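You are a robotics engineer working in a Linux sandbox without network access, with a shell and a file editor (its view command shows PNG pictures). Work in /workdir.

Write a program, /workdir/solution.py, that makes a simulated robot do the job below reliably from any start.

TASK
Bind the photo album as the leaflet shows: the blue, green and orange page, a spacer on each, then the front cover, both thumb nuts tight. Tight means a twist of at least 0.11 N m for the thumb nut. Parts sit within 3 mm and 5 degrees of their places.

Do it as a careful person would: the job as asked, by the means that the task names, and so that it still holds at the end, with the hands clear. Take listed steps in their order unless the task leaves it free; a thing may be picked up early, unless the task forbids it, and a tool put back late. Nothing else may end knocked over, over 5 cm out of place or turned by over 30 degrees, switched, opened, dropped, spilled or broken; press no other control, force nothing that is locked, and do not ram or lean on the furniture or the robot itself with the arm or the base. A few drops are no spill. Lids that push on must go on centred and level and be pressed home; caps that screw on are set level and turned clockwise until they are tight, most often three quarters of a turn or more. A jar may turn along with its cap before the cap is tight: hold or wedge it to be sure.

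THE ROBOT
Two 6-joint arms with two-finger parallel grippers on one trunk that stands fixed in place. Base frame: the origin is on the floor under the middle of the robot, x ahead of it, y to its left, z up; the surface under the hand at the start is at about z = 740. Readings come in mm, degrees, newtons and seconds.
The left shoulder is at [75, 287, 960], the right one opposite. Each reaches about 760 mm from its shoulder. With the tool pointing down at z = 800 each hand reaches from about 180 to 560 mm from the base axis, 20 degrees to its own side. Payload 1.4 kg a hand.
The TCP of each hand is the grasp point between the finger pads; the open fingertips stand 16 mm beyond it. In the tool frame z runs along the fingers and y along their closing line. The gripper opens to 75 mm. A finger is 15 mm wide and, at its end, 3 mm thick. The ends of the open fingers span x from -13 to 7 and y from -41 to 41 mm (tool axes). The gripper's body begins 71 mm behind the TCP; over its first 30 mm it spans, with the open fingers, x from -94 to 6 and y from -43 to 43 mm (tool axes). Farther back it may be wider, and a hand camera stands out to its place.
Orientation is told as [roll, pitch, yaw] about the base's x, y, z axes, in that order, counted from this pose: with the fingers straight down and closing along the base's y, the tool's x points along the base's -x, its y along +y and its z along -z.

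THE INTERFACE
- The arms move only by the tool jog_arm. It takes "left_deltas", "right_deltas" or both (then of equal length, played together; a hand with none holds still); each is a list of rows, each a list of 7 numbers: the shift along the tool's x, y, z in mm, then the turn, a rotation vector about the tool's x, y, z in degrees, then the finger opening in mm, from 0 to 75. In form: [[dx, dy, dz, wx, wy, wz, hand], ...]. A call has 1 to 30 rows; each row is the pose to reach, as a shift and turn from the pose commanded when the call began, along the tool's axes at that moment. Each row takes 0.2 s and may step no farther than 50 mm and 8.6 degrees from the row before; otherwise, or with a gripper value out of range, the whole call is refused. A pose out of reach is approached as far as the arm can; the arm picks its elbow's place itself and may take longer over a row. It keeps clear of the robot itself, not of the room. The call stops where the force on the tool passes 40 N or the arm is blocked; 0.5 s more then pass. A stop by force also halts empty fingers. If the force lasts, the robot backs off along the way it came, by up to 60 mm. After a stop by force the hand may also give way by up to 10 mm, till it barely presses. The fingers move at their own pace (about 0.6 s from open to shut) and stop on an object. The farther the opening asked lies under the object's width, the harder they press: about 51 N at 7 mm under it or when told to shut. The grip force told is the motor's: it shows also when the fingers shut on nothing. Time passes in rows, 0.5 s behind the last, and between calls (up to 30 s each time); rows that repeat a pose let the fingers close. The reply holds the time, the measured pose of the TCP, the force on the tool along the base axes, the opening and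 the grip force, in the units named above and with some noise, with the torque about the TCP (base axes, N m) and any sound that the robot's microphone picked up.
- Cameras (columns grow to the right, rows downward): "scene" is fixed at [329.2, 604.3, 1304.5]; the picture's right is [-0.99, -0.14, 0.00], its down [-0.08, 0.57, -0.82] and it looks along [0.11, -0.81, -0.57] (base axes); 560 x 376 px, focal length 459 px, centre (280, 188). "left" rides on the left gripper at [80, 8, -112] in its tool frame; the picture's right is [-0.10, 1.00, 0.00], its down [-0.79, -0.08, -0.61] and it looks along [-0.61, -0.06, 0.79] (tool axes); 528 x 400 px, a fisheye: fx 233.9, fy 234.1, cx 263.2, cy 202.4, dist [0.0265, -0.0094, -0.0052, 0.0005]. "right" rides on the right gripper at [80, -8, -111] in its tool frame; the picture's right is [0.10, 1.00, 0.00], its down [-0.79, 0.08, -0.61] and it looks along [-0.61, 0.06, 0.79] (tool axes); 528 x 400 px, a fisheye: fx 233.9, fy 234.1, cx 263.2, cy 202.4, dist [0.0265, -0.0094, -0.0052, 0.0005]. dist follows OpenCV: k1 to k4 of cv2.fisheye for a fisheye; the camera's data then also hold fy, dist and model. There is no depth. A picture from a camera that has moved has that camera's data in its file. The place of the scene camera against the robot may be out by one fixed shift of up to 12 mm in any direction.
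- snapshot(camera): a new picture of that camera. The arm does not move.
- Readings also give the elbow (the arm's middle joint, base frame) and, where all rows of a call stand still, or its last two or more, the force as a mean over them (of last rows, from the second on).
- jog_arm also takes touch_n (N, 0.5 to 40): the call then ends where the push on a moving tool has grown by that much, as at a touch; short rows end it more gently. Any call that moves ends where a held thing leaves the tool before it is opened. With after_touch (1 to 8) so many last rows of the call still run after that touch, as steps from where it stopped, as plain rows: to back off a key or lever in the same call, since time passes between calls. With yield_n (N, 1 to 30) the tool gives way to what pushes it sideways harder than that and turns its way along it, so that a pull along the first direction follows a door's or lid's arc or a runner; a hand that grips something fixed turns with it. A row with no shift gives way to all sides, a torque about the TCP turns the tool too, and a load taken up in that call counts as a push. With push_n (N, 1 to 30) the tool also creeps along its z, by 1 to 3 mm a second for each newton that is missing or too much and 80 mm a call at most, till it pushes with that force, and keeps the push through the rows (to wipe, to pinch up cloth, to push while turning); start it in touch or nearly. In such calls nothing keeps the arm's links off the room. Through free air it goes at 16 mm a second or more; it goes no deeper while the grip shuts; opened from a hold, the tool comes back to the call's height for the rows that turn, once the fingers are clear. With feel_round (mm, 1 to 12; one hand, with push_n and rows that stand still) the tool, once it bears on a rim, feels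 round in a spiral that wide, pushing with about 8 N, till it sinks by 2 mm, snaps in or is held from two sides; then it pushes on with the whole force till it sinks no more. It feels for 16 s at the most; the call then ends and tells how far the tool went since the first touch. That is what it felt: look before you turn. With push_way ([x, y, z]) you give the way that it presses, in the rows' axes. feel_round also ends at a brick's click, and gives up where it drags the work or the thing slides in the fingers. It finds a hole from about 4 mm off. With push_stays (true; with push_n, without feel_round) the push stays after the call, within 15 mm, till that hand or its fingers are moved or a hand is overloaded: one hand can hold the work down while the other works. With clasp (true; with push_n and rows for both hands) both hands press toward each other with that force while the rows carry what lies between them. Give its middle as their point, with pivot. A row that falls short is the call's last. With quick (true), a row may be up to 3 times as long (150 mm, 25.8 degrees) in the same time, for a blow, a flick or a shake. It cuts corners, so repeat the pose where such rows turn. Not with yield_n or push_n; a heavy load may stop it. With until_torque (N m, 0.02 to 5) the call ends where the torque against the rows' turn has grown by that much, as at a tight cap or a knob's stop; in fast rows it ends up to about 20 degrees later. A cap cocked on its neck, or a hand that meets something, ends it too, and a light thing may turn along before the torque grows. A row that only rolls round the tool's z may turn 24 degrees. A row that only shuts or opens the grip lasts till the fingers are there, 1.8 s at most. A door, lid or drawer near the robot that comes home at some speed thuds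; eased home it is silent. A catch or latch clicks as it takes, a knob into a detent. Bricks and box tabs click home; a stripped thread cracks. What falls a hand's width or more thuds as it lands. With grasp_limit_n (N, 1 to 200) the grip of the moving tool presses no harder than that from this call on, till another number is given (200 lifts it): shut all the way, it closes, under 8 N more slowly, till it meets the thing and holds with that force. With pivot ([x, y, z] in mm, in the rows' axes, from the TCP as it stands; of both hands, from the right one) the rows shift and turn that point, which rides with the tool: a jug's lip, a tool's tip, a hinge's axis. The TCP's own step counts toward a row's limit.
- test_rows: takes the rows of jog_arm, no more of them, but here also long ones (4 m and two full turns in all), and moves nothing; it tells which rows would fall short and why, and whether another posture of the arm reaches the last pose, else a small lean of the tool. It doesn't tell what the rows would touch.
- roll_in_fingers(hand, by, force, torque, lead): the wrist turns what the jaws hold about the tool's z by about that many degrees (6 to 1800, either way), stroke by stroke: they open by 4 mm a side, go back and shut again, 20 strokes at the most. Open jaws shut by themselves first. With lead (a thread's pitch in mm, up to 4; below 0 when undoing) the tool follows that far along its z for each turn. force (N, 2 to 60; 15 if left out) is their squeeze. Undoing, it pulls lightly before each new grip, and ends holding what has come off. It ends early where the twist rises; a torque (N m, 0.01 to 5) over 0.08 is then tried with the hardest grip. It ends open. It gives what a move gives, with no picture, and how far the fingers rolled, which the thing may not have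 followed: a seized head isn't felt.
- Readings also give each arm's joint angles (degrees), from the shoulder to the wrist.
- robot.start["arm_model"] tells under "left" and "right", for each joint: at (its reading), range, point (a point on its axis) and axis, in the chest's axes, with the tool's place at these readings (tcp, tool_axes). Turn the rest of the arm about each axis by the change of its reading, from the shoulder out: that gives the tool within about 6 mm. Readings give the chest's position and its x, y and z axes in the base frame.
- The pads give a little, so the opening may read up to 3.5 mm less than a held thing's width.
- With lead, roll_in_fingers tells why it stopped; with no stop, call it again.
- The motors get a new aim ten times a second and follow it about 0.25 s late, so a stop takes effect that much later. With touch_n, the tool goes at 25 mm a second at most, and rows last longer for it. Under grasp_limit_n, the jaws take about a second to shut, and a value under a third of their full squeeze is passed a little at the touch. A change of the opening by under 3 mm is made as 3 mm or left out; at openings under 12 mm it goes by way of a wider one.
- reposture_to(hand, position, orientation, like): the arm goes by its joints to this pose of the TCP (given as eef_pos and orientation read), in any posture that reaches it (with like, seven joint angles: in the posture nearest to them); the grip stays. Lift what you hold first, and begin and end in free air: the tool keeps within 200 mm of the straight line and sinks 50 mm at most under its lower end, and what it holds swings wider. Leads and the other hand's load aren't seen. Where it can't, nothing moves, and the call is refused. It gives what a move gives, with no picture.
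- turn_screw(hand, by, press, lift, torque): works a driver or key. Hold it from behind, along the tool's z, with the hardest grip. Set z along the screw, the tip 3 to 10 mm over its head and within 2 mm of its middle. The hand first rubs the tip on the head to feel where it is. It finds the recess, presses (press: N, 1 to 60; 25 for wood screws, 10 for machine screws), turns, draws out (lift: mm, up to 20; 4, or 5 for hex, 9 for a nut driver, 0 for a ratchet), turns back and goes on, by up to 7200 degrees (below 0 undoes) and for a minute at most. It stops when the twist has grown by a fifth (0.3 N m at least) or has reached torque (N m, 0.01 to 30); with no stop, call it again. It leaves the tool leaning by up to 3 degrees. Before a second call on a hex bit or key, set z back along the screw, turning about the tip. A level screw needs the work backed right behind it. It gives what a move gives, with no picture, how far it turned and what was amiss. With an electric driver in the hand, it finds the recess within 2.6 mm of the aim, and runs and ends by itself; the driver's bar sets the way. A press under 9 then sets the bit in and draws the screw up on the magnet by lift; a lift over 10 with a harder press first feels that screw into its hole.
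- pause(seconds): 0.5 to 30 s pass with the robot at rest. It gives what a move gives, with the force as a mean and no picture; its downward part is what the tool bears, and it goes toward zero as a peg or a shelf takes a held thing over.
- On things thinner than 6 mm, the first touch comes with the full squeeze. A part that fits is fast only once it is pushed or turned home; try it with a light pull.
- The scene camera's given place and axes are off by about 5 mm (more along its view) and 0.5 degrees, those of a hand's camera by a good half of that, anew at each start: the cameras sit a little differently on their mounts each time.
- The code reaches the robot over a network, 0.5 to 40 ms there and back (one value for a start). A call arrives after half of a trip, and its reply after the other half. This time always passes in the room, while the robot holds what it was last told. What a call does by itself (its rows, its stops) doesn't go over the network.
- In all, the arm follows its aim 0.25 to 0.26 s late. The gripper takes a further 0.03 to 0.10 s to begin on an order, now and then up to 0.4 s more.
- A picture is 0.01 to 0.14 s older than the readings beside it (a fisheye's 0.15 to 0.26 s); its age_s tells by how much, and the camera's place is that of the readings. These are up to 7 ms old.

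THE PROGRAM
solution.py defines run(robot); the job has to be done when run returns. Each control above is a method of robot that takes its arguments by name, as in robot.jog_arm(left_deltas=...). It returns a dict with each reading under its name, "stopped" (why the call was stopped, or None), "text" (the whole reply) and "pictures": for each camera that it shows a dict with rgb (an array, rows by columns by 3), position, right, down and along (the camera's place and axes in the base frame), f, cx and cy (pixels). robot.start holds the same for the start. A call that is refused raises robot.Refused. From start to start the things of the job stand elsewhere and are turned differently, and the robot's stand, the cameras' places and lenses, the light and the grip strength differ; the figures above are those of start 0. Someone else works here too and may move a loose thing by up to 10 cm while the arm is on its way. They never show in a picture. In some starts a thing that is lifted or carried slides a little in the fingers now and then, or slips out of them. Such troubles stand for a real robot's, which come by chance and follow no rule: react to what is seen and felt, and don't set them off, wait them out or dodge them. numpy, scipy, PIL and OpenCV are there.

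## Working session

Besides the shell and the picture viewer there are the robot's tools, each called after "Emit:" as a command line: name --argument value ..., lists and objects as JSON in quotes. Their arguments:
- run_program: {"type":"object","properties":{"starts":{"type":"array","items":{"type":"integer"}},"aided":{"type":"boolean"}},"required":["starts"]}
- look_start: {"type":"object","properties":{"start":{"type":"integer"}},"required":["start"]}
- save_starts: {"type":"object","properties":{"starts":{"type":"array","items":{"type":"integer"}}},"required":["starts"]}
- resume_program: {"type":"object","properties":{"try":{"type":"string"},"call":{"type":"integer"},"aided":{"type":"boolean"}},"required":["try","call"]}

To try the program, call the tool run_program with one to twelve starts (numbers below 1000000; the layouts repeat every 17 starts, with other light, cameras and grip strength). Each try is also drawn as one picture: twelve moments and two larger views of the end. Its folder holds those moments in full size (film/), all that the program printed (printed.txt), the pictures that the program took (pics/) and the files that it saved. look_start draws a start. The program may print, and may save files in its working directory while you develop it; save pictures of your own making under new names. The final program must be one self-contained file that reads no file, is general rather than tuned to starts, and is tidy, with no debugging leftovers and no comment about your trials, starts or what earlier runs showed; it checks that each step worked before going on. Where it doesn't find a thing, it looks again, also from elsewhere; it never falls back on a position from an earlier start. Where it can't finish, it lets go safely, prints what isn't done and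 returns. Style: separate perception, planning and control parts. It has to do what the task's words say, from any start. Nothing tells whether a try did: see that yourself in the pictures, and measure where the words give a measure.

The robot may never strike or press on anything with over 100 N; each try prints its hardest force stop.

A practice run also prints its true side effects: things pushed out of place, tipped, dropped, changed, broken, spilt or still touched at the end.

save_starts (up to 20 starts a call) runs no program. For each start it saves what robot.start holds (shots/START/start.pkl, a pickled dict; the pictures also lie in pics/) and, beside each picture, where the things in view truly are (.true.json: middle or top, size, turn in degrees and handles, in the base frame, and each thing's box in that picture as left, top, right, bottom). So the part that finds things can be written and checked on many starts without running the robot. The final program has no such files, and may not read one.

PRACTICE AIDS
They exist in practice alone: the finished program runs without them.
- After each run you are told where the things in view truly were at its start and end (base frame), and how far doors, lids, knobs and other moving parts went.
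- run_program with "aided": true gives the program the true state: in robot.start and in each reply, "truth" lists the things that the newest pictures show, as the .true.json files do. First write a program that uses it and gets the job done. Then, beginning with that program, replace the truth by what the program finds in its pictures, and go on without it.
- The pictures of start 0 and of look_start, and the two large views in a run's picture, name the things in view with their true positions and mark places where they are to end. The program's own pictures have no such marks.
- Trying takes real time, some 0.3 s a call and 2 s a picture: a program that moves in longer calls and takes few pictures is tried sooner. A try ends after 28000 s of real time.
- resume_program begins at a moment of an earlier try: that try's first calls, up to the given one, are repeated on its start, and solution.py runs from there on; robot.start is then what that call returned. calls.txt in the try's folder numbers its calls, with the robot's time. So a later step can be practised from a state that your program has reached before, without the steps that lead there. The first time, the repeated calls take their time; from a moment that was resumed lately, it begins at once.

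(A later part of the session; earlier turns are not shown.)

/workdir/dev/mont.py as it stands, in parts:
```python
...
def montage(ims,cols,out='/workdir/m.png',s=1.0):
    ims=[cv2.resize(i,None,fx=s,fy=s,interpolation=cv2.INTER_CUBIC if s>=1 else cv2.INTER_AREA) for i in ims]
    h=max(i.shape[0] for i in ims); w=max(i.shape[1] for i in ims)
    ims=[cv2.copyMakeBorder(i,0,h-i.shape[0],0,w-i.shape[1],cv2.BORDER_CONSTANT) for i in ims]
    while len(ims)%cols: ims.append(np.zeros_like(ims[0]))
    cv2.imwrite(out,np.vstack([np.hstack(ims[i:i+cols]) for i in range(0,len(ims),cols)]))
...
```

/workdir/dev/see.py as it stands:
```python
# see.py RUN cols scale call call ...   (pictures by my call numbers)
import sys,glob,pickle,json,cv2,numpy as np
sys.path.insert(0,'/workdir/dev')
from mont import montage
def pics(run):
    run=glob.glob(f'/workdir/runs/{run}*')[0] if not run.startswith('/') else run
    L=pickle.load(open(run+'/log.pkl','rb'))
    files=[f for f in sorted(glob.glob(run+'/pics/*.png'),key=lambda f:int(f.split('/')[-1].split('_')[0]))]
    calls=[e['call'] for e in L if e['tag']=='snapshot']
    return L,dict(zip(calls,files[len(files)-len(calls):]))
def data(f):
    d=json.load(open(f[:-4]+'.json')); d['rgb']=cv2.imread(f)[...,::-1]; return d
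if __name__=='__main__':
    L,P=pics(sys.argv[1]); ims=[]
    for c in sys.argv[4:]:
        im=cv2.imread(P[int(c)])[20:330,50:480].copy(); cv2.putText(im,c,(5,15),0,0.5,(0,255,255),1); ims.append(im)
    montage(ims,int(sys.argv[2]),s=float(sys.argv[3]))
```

```bash
cd /workdir/runs; echo 102; awk -F'[][ ]' '$2>=57 && $2<=84' 019_start102/detail.txt | grep -v candidate | cut -c1-220; echo 170; awk -F'[][ ]' '$2>=384 && $2<=406' 019_start170/detail.txt | grep -v candidate | cut -c1-200; cd ../dev; python - <<'E'
from ana import *
ims=[]
for run,cs in (('019_start102',(63,70,77,82)),('019_start170',(389,393,399,406))):
    L,P=pics(run)
    for c in cs:
        c=min(P,key=lambda k:abs(k-c)); im=cv2.imread(P[c])[20:320,50:480].copy(); cv2.putText(im,run+' '+str(c),(5,15),0,0.5,(0,255,255),1); ims.append(im)
montage(ims,4,s=1.1)
E
```

```text
102
[57 106s] PRINT Trying to put on spacer1: dropped on purpose
[60 109s] ===== put on spacer1
[62 111s]   look r cam [-1.6  0.6 -2.1 -0.7 -0.3 -0.2] room 1492 0.64
[62 111s] found spacer1 [423.41 -37.16 755.44] -0.02 0.55 moved [ -1.04  -1.34 -71.05  -0.31   1.42   0.09]
[62 111s] carry right 0.4 direct [423.49  -9.31 756.  ] 0.26 lean 7.0 heading -0.02 0.26
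[63 126s]     settled [ 0.26  0.25 -0.83  0.65  0.4  -0.09] sag [ 0.21  0.14 -0.17  0.14  0.4  -0.06] [-0.5 -0.4  0.9]
[64 126s]   look r cam [-0.9 -0.6 -0.   0.   0.2  0.3] room 1254 0.61 | spacer1 [-0.  -0.  -0.1 -0.   0.  -0. ] [106.     0.74   0.92   0.95] 
[64 126s] grasp miss [-0.56  1.34  1.13 -0.36 -0.    0.61]
[65 130s]     settled [ 0.02 -0.39 -0.56  0.8  -0.84 -0.11] sag [ 0.22 -0.17 -0.61  0.78 -0.27 -0.15] [-1.1 -0.6  1.6]
[66 130s]   look r cam [-0.3  0.1  0.4 -0.  -0.1  0.1] room 1097 0.59 | spacer1 [-0.  -0.1 -0.1 -0.   0.1 -0.1] [106.     0.73   0.94   0.94] 
[66 130s] grasp miss [-0.55  3.05  5.9   0.74  0.22  0.38]
[67 134s]     settled [-0.13 -0.55  0.27  0.47  0.01 -0.33] sag [ 0.17 -0.39 -0.51  0.97 -0.27 -0.28] [-1.3 -0.6  4.3]
[68 134s]   look r cam [ 0.3 -0.5  0.1  0.1  0.1 -0.1] room 1100 0.58 | spacer1 [ 0.3 -0.  -0.1 -0.   0.1 -0.1] [106.     0.72   0.94   0.94] 
[68 134s] grasp miss [-1.   -2.55  3.12 -0.06  0.21  0.27]
[69 138s]     settled [-0.01 -0.38 -0.12  0.86  0.18  0.03] sag [ 0.16 -0.69 -0.6   1.2  -0.12 -0.25] [-2.8 -1.9  4.1]
[70 138s]   look r cam [ 0.5 -0.6  0.3  0.  -0.1 -0.1] room 1107 0.59 | spacer1 [-0.   0.2 -0.2 -0.   0.1 -0.1] [106.     0.71   0.94   0.93] 
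[70 138s] grasp miss [-0.46 -2.41  3.71 -0.33  0.14 -0.13]
[71 142s] PRINT Trying to put on spacer1: the right hand has come down on something
[74 148s] ===== put on spacer1
[74 148s] carry right 0.42 direct [423.49  -9.31 756.  ] 0.26 lean 7.0 heading -0.34 0.26
[75 152s]     settled [ 0.33  0.16 -0.25  0.07  0.44  0.12] sag [ 0.13  0.07 -0.1   0.03  0.18  0.05] [-0.4 -0.4  0. ]
[76 152s]   look r cam [-0.6  0.9 -0.5 -0.1  0.1  0.1] room 1238 0.6 | spacer1 [-0.  -0.1 -0.1 -0.   0.  -0. ] [106.     0.74   0.92   0.95] 
[76 152s] grasp miss [-1.05  2.5  -0.99 -0.43 -0.15  0.3 ]
[77 156s]     settled [ 0.09 -0.48 -0.69  0.91 -0.43 -0.26] sag [ 0.2  -0.32 -0.65  0.76 -0.17 -0.16] [-0.6  0.1  2.9]
[78 156s]   look r cam [-0.3 -0.2  0.3  0.1 -0.1 -0. ] room 1108 0.59 | spacer1 [-0.   0.  -0.1 -0.   0.  -0. ] [106.     0.71   0.94   0.93] 
[78 156s] grasp miss [ 0.23  2.34  6.78  0.55 -0.02  0.4 ]
[79 160s]     settled [-0.09 -0.53  0.23  0.58  0.23  0.08] sag [ 0.17 -0.53 -0.56  0.99 -0.07 -0.13] [-1.1 -1.9  1.5]
[80 160s]   look r cam [ 0.6 -0.2  0.1  0.  -0.1  0. ] room 1110 0.59 | spacer1 [ 0.   0.1 -0.2 -0.   0.1  0. ] [106.     0.72   0.94   0.93] 
[80 160s] grasp miss [-0.33 -2.47  3.28 -0.33  0.02 -0.16]
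[81 164s]     settled [-0.11 -0.4   0.03  0.65  0.19 -0.07] sag [ 0.07 -0.85 -0.54  1.2   0.08 -0.19] [-0.7 -1.4  1.9]
[82 164s]   look r cam [ 0.2 -0.6 -0.1 -0.   0.1 -0. ] room 1111 0.59 | spacer1 [-0.1  0.  -0.2 -0.   0.1 -0.1] [106.     0.71   0.94   0.93] 
[82 164s] grasp miss [-0.35 -2.91  2.65 -0.36  0.21 -0.05]
[83 169s] PRINT Trying to put on spacer1: the right hand has come down on something
170
[384 830s] PRINT Trying to put on nut2: dropped on purpose
[386 832s] ===== put on nut2
[389 840s]   look l cam [-0.5  0.9 -0.2  0.1 -0.2  0.1] room 954 0.65
[389 840s] found nut2 [508.18  -1.24 749.01] 0.26 0.05 moved [ 44.57  -6.56 -85.36  -0.03   1.02 -29.41]
[389 840s] carry right 8.73 relay [370.29  44.47 749.  ] -29.74 lean 21.0 heading 30.26 0.26
[392 864s]     settled [-0.04 -0.49  0.45 -0.16  0.25  0.65] sag [ 0.01 -0.11  0.12 -0.09  0.34  0.16] [1.6 1.3 0.1]
[393 864s]   look r cam [-0.1  0.3  1.2 -1.   0.1 -0.1] room 608 0.6 | nut2 [-0.4 -1.2 -0.   0.  -0.  -0. ] [37.    0.2   0.49  0.61] UNSEEN
[393 864s]   look r cam [-0.1  0.4  1.3 -1.   0.1 -0.1] room 610 0.61 | nut2 [-1.1 -5.8 -0.  -0.  -0.  -0. ] [36.    0.2   0.6   0.64] UNSEEN
[393 864s] PRINT Trying to put on nut2: nut2 is not where it should be
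[396 869s] ===== put on nut2
[398 872s]   look r cam [ 0.  -1.4 -1.   0.1  0.1 -0.1] room 1035 0.68
[398 872s] found nut2 [503.74   7.74 749.  ] 0.26 0.0 moved [-4.45  8.97  0.    0.   -0.   -0.  ]
[398 872s] carry left 8.39 relay [370.29  44.47 749.  ] 0.26 lean 21.0 heading 0.26 0.26
[401 896s]     settled [ 0.21 -0.36  0.04  0.29  0.46 -0.35] sag [ 0.32  0.4  -0.26  0.41  0.54  0.24] [-0.8  0.5  0.3]
[402 896s]   look l cam [-0.9  0.   0.  -0.1  0.1 -0.4] room 725 0.54 | nut2 [ 2.4 -3.3  0.   0.   0.  -0. ] [42.    0.22  0.97  0.43] UNSEEN
[402 896s]   look l cam [-1.   0.1  0.  -0.1  0.1 -0.4] room 713 0.54 | nut2 [-0.4 -8.  -0.   0.   0.  -0. ] [30.    0.3   0.98  0.6 ] 
[402 896s] grasp miss [-1.35  7.09  2.81  0.34 -0.2  -0.82]
[403 901s]     settled [ 0.02 -0.19  0.3  -0.35  0.1  -0.08] sag [ 0.33  0.32 -0.14  0.27  0.58  0.21] [-0.2  0.1  0.4]
[404 901s]   look l cam [ 0.2 -0.3 -0.2  0.1  0.   0. ] room 686 0.54 | nut2 [-1.1  0.8 -0.  -0.   0.  -0. ] [21.    0.32  0.99  0.51] 
[404 901s] grasp miss [ 1.74 -1.09  0.16  0.04 -0.22 -0.02]
[405 905s]     settled [ 0.13 -0.1   0.31 -0.1   0.37  0.11] sag [ 0.38  0.28 -0.01  0.23  0.73  0.25] [ 0.3 -0.8  0.4]
[406 905s]   look l cam [ 0.2  0.1 -0.  -0.   0.1  0. ] room 586 0.43 | nut2 [ 0.9 -0.4  0.   0.   0.  -0. ] [24.    0.15  0.66  0.07] UNSEEN
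[406 905s]   look l cam [ 1.5 -1.5  0.5  0.7  0.9  0.3] room 568 0.26 | nut2 [ 8.5 -1.7  0.   0.   0.  -0. ] [16.    0.31  0.96  0.2 ] 
[406 905s] PRINT Trying to put on nut2: nut2 is not where it should be
```

View /workdir/m.png

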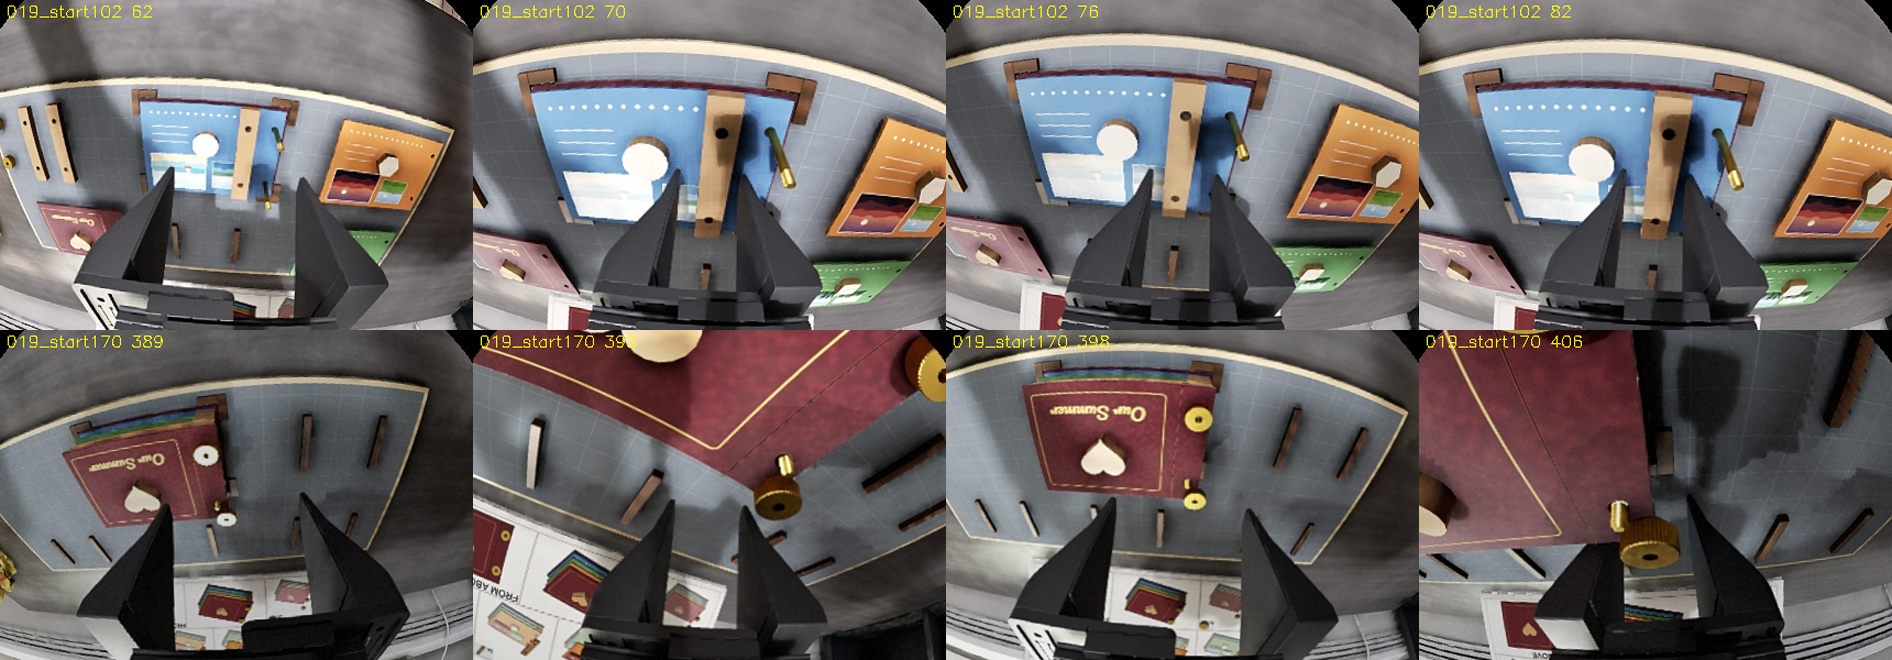

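```bash
cd /workdir/dev; ls; wc -l p*.py; cat build.py; cat main.py; cat x9.py
```

```text
D.pkl
G.pkl
ana.py
ba.py
bench.pkl
bench.py
build.py
detail.txt
drops.pkl
explore1.py
explore2.py
explore3.py
fing.py
fing2.py
fr.pkl
geo0.py
lib.py
load.py
main.py
mkbench.py
mkdrops.py
mont.py
o1.txt
o2.txt
old
p1_geom.py
p2_model.py
p3_vision.py
p3_world.py
p4_kin.py
p5_plan.py
p6_arm.py
p7_job.py
see.py
seek.pkl
t1.py
t10.py
t11.py
t12.py
t13.py
t14.py
t15.py
t16.py
t2.py
t20.py
t21.py
t22.py
t23.py
t24.py
t25.py
t26.py
t27.py
t28.py
t29.py
t3.py
t30.py
t31.py
t32.py
t33.py
t34.py
t35.py
t36.py
t37.py
t38.py
t39.py
t4.py
t40.py
t41.py
t42.py
t43.py
t44.py
t45.py
t46.py
t47.py
t48.py
t49.py
t5.py
t50.py
t51.py
t52.py
t53.py
t54.py
t55.py
t56.py
t6.py
t7.py
t8.py
t9.py
trace.py
x1.py
x2.py
x3.py
x4.py
x5.py
x6.py
x7.py
x8.py
x9.py
xlib.py
xlib2.py
   81 p1_geom.py
  223 p2_model.py
  413 p3_vision.py
  284 p3_world.py
   92 p4_kin.py
  187 p5_plan.py
  147 p6_arm.py
  375 p7_job.py
 1802 total
import glob,sys,re
# build.py [main file]  -> dev build ; build.py final -> tidy build
src=''.join(open(f).read() for f in sorted(glob.glob('/workdir/dev/p[0-9]_*.py')))
if sys.argv[1]=='final':
    src=''.join(l for l in src.splitlines(True) if not l.rstrip().endswith('# dev'))
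else:
    src+='\n\n'+open('/workdir/dev/trace.py').read()+'\n\n'+open('/workdir/dev/'+sys.argv[1]).read()
compile(src,'s','exec')
open('/workdir/solution.py','w').write(src)
_run = run
def run(robot):
    try:
        _run(robot)
    except Exception:
        say(traceback.format_exc()); raise
    finally:
        dump()
import random
def _go(robot):
    job=Job(robot)
    rng=random.Random(int(robot.start['pictures']['left']['rgb'].astype(float).sum()))
    todo={name:rng.random() for name in rng.sample(list(ALBUM),4)}
    say('drops planned',todo)
    plain=Arm.send
    def send(arm,aims,*a,**k):
        scene=job.scene; name=scene.held
        if name in todo and len(aims)>=3 and not a and not k:
            z=[arm.bias.true_pose(j)[2,3] for j in aims]
            if max(z)>TRAVEL_Z-6 and len(aims)>12:
                n=int(todo.pop(name)*(len(aims)-5)); n=min(n,27)
                command=inverse(arm.chain.forward(arm.aim))
                steps=[command@arm.chain.forward(x) for x in aims[:n+2]]
                rows=[[*map(float,np.r_[s[:3,3],rotvec_of(s)]),0.0 if i<n else HANDLES[kind_of(name)].width+4] for i,s in enumerate(steps)]
                reply=robot.jog_arm(**{arm.side+'_deltas':rows}); arm.note(reply); arm.aim=arm.joints; trace('jog',arm,reply,rows=len(rows))
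                scene.follow(arm); say('DROPPED',name,scene.poses[name][:3,3]); LOG.append(dict(tag='drop',call=CALLS[0],name=name,pose=scene.poses[name]))
                plain(arm,[arm.aim]*2); plain(arm,[arm.aim]*2)
                raise Trouble('dropped on purpose')
        return plain(arm,aims,*a,**k)
    Arm.send=send
    job.run(job.steps())
def run(robot):
    try:
        _go(robot)
    except Exception:
        say(traceback.format_exc()); raise
    finally:
        dump()
```

```bash
cd /workdir/dev; cat p1_geom.py p2_model.py
```

```text
from collections import namedtuple
from copy import copy
from itertools import product

import cv2
import numpy as np
from scipy.optimize import linprog
from scipy.spatial.transform import Rotation


class Trouble(Exception):
    """A step did not work out."""


# ======================================================================
# Geometry helpers (poses are 4 x 4 matrices, mm and degrees)
# ======================================================================

def pose_of(rotation=np.eye(3), position=(0.0, 0.0, 0.0)):
    pose = np.eye(4)
    pose[:3, :3], pose[:3, 3] = rotation, position
    return pose


def turn(rotvec):
    return cv2.Rodrigues(np.radians(np.array(rotvec, float)))[0]


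def rotvec_of(rotation):
    return Rotation.from_matrix(rotation[:3, :3]).as_rotvec(degrees=True)


def flat_pose(x, y, z, yaw=0.0):
    return pose_of(turn([0, 0, yaw]), (x, y, z))


def inverse(pose):
    return pose_of(pose[:3, :3].T, -pose[:3, :3].T @ pose[:3, 3])


def apply(pose, points):
    return np.asarray(points, float) @ pose[:3, :3].T + pose[:3, 3]


def nudged(pose, step):
    """The pose shifted by step[:3] and turned about its own origin by step[3:] (outer axes)."""
    return pose_of(turn(step[3:]) @ pose[:3, :3], pose[:3, 3] + step[:3])


def difference(pose, origin):
    """The step for which nudged(origin, step) is pose."""
    return np.r_[pose[:3, 3] - origin[:3, 3], rotvec_of(pose[:3, :3] @ origin[:3, :3].T)]


def shifted(pose, x=0.0, y=0.0, z=0.0):
    return pose_of(pose[:3, :3], pose[:3, 3] + (x, y, z))


def yaw_of(pose):
    return np.degrees(np.arctan2(pose[1, 0], pose[0, 0]))


def tilt_of(pose):
    return np.degrees(np.arccos(min(1.0, abs(pose[2, 2]))))


def wrap(angle, period=360.0):
    return (angle + period / 2) % period - period / 2


TOOL_DOWN = np.diag([-1.0, 1.0, -1.0])


def tool_rotation(roll, pitch, yaw):
    return Rotation.from_euler('xyz', [roll, pitch, yaw], degrees=True).as_matrix() @ TOOL_DOWN


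def heading_of(tool):
    return yaw_of(tool @ pose_of(TOOL_DOWN))


# ======================================================================
# The kit: shapes and colours. A part's frame lies in the middle of its
# underside, x away from the robot and y towards the bound edge.
# ======================================================================

TABLE_Z, MAT_Z = 740.0, 749.0
POST_X = 33.0
POST_TOP = 52.0
NUT_RUN = 2060.0  # degrees in which a nut goes down the 4 mm from the thread's start to the cover
THICKNESS = {'back': 4, 'blue': 3, 'green': 3, 'orange': 3, 'front': 4, 'spacer': 9, 'nut': 12}
SIZE = {'back': (110, 150), 'blue': (106, 146), 'green': (106, 146), 'orange': (106, 146), 'front': (110, 150),
        'spacer': (106, 18), 'nut': (20, 20)}
BOARD_SIZE = (290, 620)
RACKS, RACK_HEIGHT = ((78, 10), (78, 215), (-72, 215), (78, -180)), 7.0

MAT, GRID, RIM, TABLE = (112, 118, 132), (134, 140, 152), (220, 195, 150), (85, 83, 83)
MAROON, CREAM, WOOD = (115, 35, 45), (245, 242, 228), (195, 155, 105)
BLOCK, BRASS, DULL_BRASS, GOLD = (120, 82, 60), (175, 125, 30), (110, 75, 15), (220, 185, 100)
KNOB, WHITE, DARK = (220, 210, 198), (235, 232, 228), (22, 18, 18)
BLUE, GREEN, ORANGE = (58, 112, 178), (78, 145, 70), (205, 120, 48)


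def rectangle(x, y, size_x, size_y):
    return np.array([(-1, -1), (1, -1), (1, 1), (-1, 1)]) * (size_x / 2, size_y / 2) + (x, y)


def circle(x, y, radius, corners=24, phase=0.0):
    angle = np.radians(phase) + np.arange(corners) * 2 * np.pi / corners
    return np.c_[x + radius * np.cos(angle), y + radius * np.sin(angle)]


def rounded_square(x, y, side, radius):
    arc = circle(0, 0, radius)
    signs = [(1, 1), (-1, 1), (-1, -1), (1, -1)]
    return np.vstack([np.roll(arc, -6 * k, 0)[:7] + np.multiply(s, side / 2 - radius) + (x, y)
                      for k, s in enumerate(signs)])


def heart(x, y, width):
    t = np.linspace(0, 2 * np.pi, 40, endpoint=False)
    up = 13 * np.cos(t) - 5 * np.cos(2 * t) - 2 * np.cos(3 * t) - np.cos(4 * t)
    return np.c_[up, 16 * np.sin(t) ** 3] * width / 32 + (x, y)


def along_outline(outline, spacing, offset):
    """Points along a closed outline, about `spacing` apart, with their directions."""
    points, directions = [], []
    for a, b in zip(outline, np.roll(outline, -1, 0)):
        length = np.linalg.norm(b - a)
        count = max(1, round(length / spacing))
        points.append(a + np.outer((np.arange(count) + offset) / count, b - a))
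        directions.append(np.tile((b - a) / length, (count, 1)))
    return np.vstack(points), np.vstack(directions)


class Shape:
    """A solid as a pile of flat painted faces, with sample points on the edges worth tracking.

    A sample is `fine` if a blurred picture does not show it, and `shiny` if its colours cannot be foretold.
    `wall` is the height of a plain side that drops from it, or (below zero) rises from it."""
    SAMPLE = np.dtype([('point', float, 3), ('tangent', float, 3), ('length', float), ('paint', int),
                       ('fine', bool), ('shiny', bool), ('wall', float)])

    def __init__(self):
        self.faces, self.paint_of, self.colours, self.heights = [], [], [], []
        self.samples = np.zeros(0, self.SAMPLE)

    def paint(self, outline, levels, colour):
        corners = along_outline(outline, 8.0, 0.0)[0]
        self.faces += [np.c_[corners, np.full(len(corners), z)] for z in levels]
        self.paint_of += [len(self.colours)] * len(levels)
        self.colours.append(colour)
        self.heights.append(max(levels))

    def track(self, points, tangents, **marks):
        samples = np.zeros(len(points), self.SAMPLE)
        for field, value in dict(marks, point=points, tangent=tangents, paint=len(self.colours) - 1).items():
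            samples[field] = value
        self.samples = np.r_[self.samples, samples]

    def track_outline(self, outline, z, spacing, **marks):
        points, tangents = along_outline(outline, spacing, 0.5)
        every = max(1, round(spacing / np.linalg.norm(np.diff(points, axis=0), axis=1).mean()))
        self.track(np.insert(points, 2, z, 1)[::every], np.insert(tangents, 2, 0, 1)[::every], length=spacing, **marks)

    def face(self, outline, z, colour, spacing=None, **marks):
        self.paint(outline, [z], colour)
        if spacing:
            self.track_outline(outline, z, spacing, **marks)

    def sides(self, outline, foot, top, colour):
        self.paint(outline, np.linspace(foot, top - 0.01, int(np.ceil((top - foot) / 1.5)) + 1), colour)

    def prism(self, outline, foot, top, colour, spacing, side=None, **marks):
        self.sides(outline, foot, top, np.multiply(colour, 0.8) if side is None else side)
        if spacing and side is None:
            self.track_outline(outline, foot, spacing, wall=foot - top, fine=True)
        self.face(outline, top, colour, spacing, wall=top - foot if side is None else 0, **marks)

    def rod(self, outline, foot, top, colour, spacing):
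        """An upright piece of bright metal, known by its flanks."""
        self.sides(outline, foot, top, colour)
        points = [(x, y, z) for x, y in outline for z in np.arange(foot + spacing / 2, top, spacing)]
        self.track(points, (0, 0, 1), length=spacing, fine=True, shiny=True)


def board_shape():
    shape = Shape()
    shape.sides(rectangle(0, 0, *BOARD_SIZE), -9, -1, np.multiply(RIM, 0.8))
    shape.face(rectangle(0, 0, *BOARD_SIZE), -1, RIM, spacing=6, wall=8)
    shape.face(rectangle(0, 0, 278, 608), 0, MAT, spacing=6)
    for k in range(-5, 6):
        shape.face(rectangle(25.4 * k, 0, 0.6, 606), 0.01, GRID, spacing=16, fine=True)
    for k in range(-11, 12):
        shape.face(rectangle(0, 25.4 * k, 276, 0.6), 0.01, GRID, spacing=16, fine=True)
    for sx in (-1, 1):
        for sy in (-1, 1):
            corner = np.array([(37.5, 75.5), (55.5, 75.5), (55.5, 57.5), (63.5, 57.5), (63.5, 83.5), (37.5, 83.5)])
            shape.prism(corner * (sx, sy) + (-70, 10), 0, 3, BLOCK, spacing=4, fine=True)
    for x, y in RACKS:
        for offset in (40, -45):
            shape.prism(rectangle(x, y + offset, 70, 8), 0, RACK_HEIGHT, BLOCK, spacing=4, fine=True)
    return shape


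def back_shape():
    shape = Shape()
    shape.prism(rectangle(0, 0, 110, 150), 0, 4, MAROON, spacing=None)
    shape.face(rectangle(0, -11, 100.6, 118.8), 4.02, CREAM, spacing=4)
    for x in (-POST_X, POST_X):
        shape.rod(circle(x, 64, 2.4, 12), 4, 43, DULL_BRASS, spacing=4)
        shape.rod(circle(x, 64, 2.0, 12), 43, POST_TOP - 0.5, GOLD, spacing=2)
        shape.track_outline(circle(x, 64, 2.0, 12), POST_TOP - 0.5, 1.0, fine=True, shiny=True)
    return shape


def page_shape(colour, photos, knob):
    shape = Shape()
    shape.prism(rectangle(0, 0, 106, 146), 0, 3, colour, spacing=4)
    for x in (-POST_X, POST_X):
        shape.face(circle(x, 64, 3.0), 3.02, DARK, spacing=1.5, fine=True)
    for y in np.linspace(38.1, -61.6, 14):
        shape.face(circle(-42.55, y + 0.08, 1.4, 12), 3.02, WHITE, spacing=2.2, fine=True)
    for x in (-10.6, -19.2, -27.8):
        shape.face(rectangle(x, -42.4, 1.0, 38.5), 3.02, WHITE, spacing=8, fine=True)
    for x, y, size_x, size_y, tint in ((26.5, 24, 34.2, 40.1, photos[0]), (26, -34.2, 44.2, 62.3, photos[1])):
        shape.face(rectangle(x, y, size_x, size_y), 3.02, WHITE, spacing=6, fine=True)
        shape.face(rectangle(x, y, size_x - 2, size_y - 2), 3.04, tint)
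    shape.prism(knob, 3, 12, KNOB, side=(140, 105, 70), spacing=3)
    return shape


def front_shape():
    shape = Shape()
    shape.prism(rectangle(0, 0, 110, 150), 0, 4, MAROON, spacing=4)
    for x in (-POST_X, POST_X):
        shape.face(circle(x, 64, 3.0), 4.02, DARK, spacing=1.5, fine=True)
    shape.face(rectangle(-0.05, -13.65, 93.5, 108.8), 4.2, GOLD, spacing=4, fine=True)
    shape.face(rectangle(-0.05, -13.65, 91.5, 106.8), 4.22, MAROON)
    shape.prism(heart(8.5, -8, 38), 4, 15, (225, 190, 145), side=(130, 90, 50), spacing=3)
    return shape


def spacer_shape():
    shape = Shape()
    shape.prism(rectangle(0, 0, 106, 18), 0, 9, WOOD, spacing=3)
    for x in (-POST_X, POST_X):
        shape.face(circle(x, 0, 3.0), 9.02, DARK, spacing=1.5, fine=True)
    return shape


def nut_shape():
    shape = Shape()
    shape.sides(circle(0, 0, 6), 0, 3, DULL_BRASS)
    shape.sides(circle(0, 0, 10), 3, 12, DULL_BRASS)
    shape.track_outline(circle(0, 0, 10), 3, 2.5, shiny=True)
    shape.face(circle(0, 0, 10), 12, BRASS, spacing=2.5, shiny=True)
    shape.face(circle(0, 0, 2.5), 12.02, DARK, spacing=1.3, fine=True, shiny=True)
    return shape


SHAPES = {
    'board': board_shape(), 'back': back_shape(), 'front': front_shape(),
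    'blue': page_shape(BLUE, ((90, 120, 135), (160, 200, 215)), circle(-12, -4, 13)),
    'green': page_shape(GREEN, ((80, 95, 80), (100, 125, 125)), rounded_square(-12, -4, 24.5, 4)),
    'orange': page_shape(ORANGE, ((130, 170, 110), (95, 45, 55)), circle(-12, -4, 15, 6, 30)),
    'spacer': spacer_shape(), 'nut': nut_shape(),
}

# Where the kit is laid out on the board, in the board's frame.
KIT = {
    'board': (0, 0, 0), 'back': (-70, 10, 0), 'blue': (78, 10, 7), 'green': (78, 215, 7), 'orange': (-72, 215, 7),
    'front': (78, -180, 7), 'spacer1': (-70, -125, 0), 'spacer2': (-70, -175, 0), 'spacer3': (-70, -225, 0),
    'nut1': (-105, -285, 0), 'nut2': (-45, -285, 0),
}

# Where each part belongs, in the back cover's frame and in the order of work.
ALBUM = {
    'blue': (0, 0, 4), 'spacer1': (0, 64, 7), 'green': (0, 0, 16), 'spacer2': (0, 64, 19), 'orange': (0, 0, 28),
    'spacer3': (0, 64, 31), 'front': (0, 0, 40), 'nut1': (-POST_X, 64, 44), 'nut2': (POST_X, 64, 44),
}
POSTS = np.array([(-POST_X, 64, 0), (POST_X, 64, 0)])
HOLES = {'blue': POSTS, 'green': POSTS, 'orange': POSTS, 'front': POSTS,
         'spacer': POSTS - (0, 64, 0), 'nut': np.zeros((1, 3))}


def kind_of(name):
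    return name.rstrip('123')


def footprint(kind, margin=0.0):
    """Points that cover a part's underside and a margin round it."""
    x, y = (np.linspace(-half, half, int(half / 1.5) + 2) for half in np.divide(SIZE[kind], 2) + margin)
    return np.array([(a, b, 0) for a in x for b in y])


def hole_misses(kind, pose, target):
    """From where a part's holes would be at the target to where they are, whichever way round is nearer."""
    holes, wanted = apply(pose, HOLES[kind]), apply(target, HOLES[kind])
    ways = (holes - wanted, holes[::-1] - wanted) if kind == 'spacer' else (holes - wanted,)
    return min(ways, key=np.linalg.norm)
```

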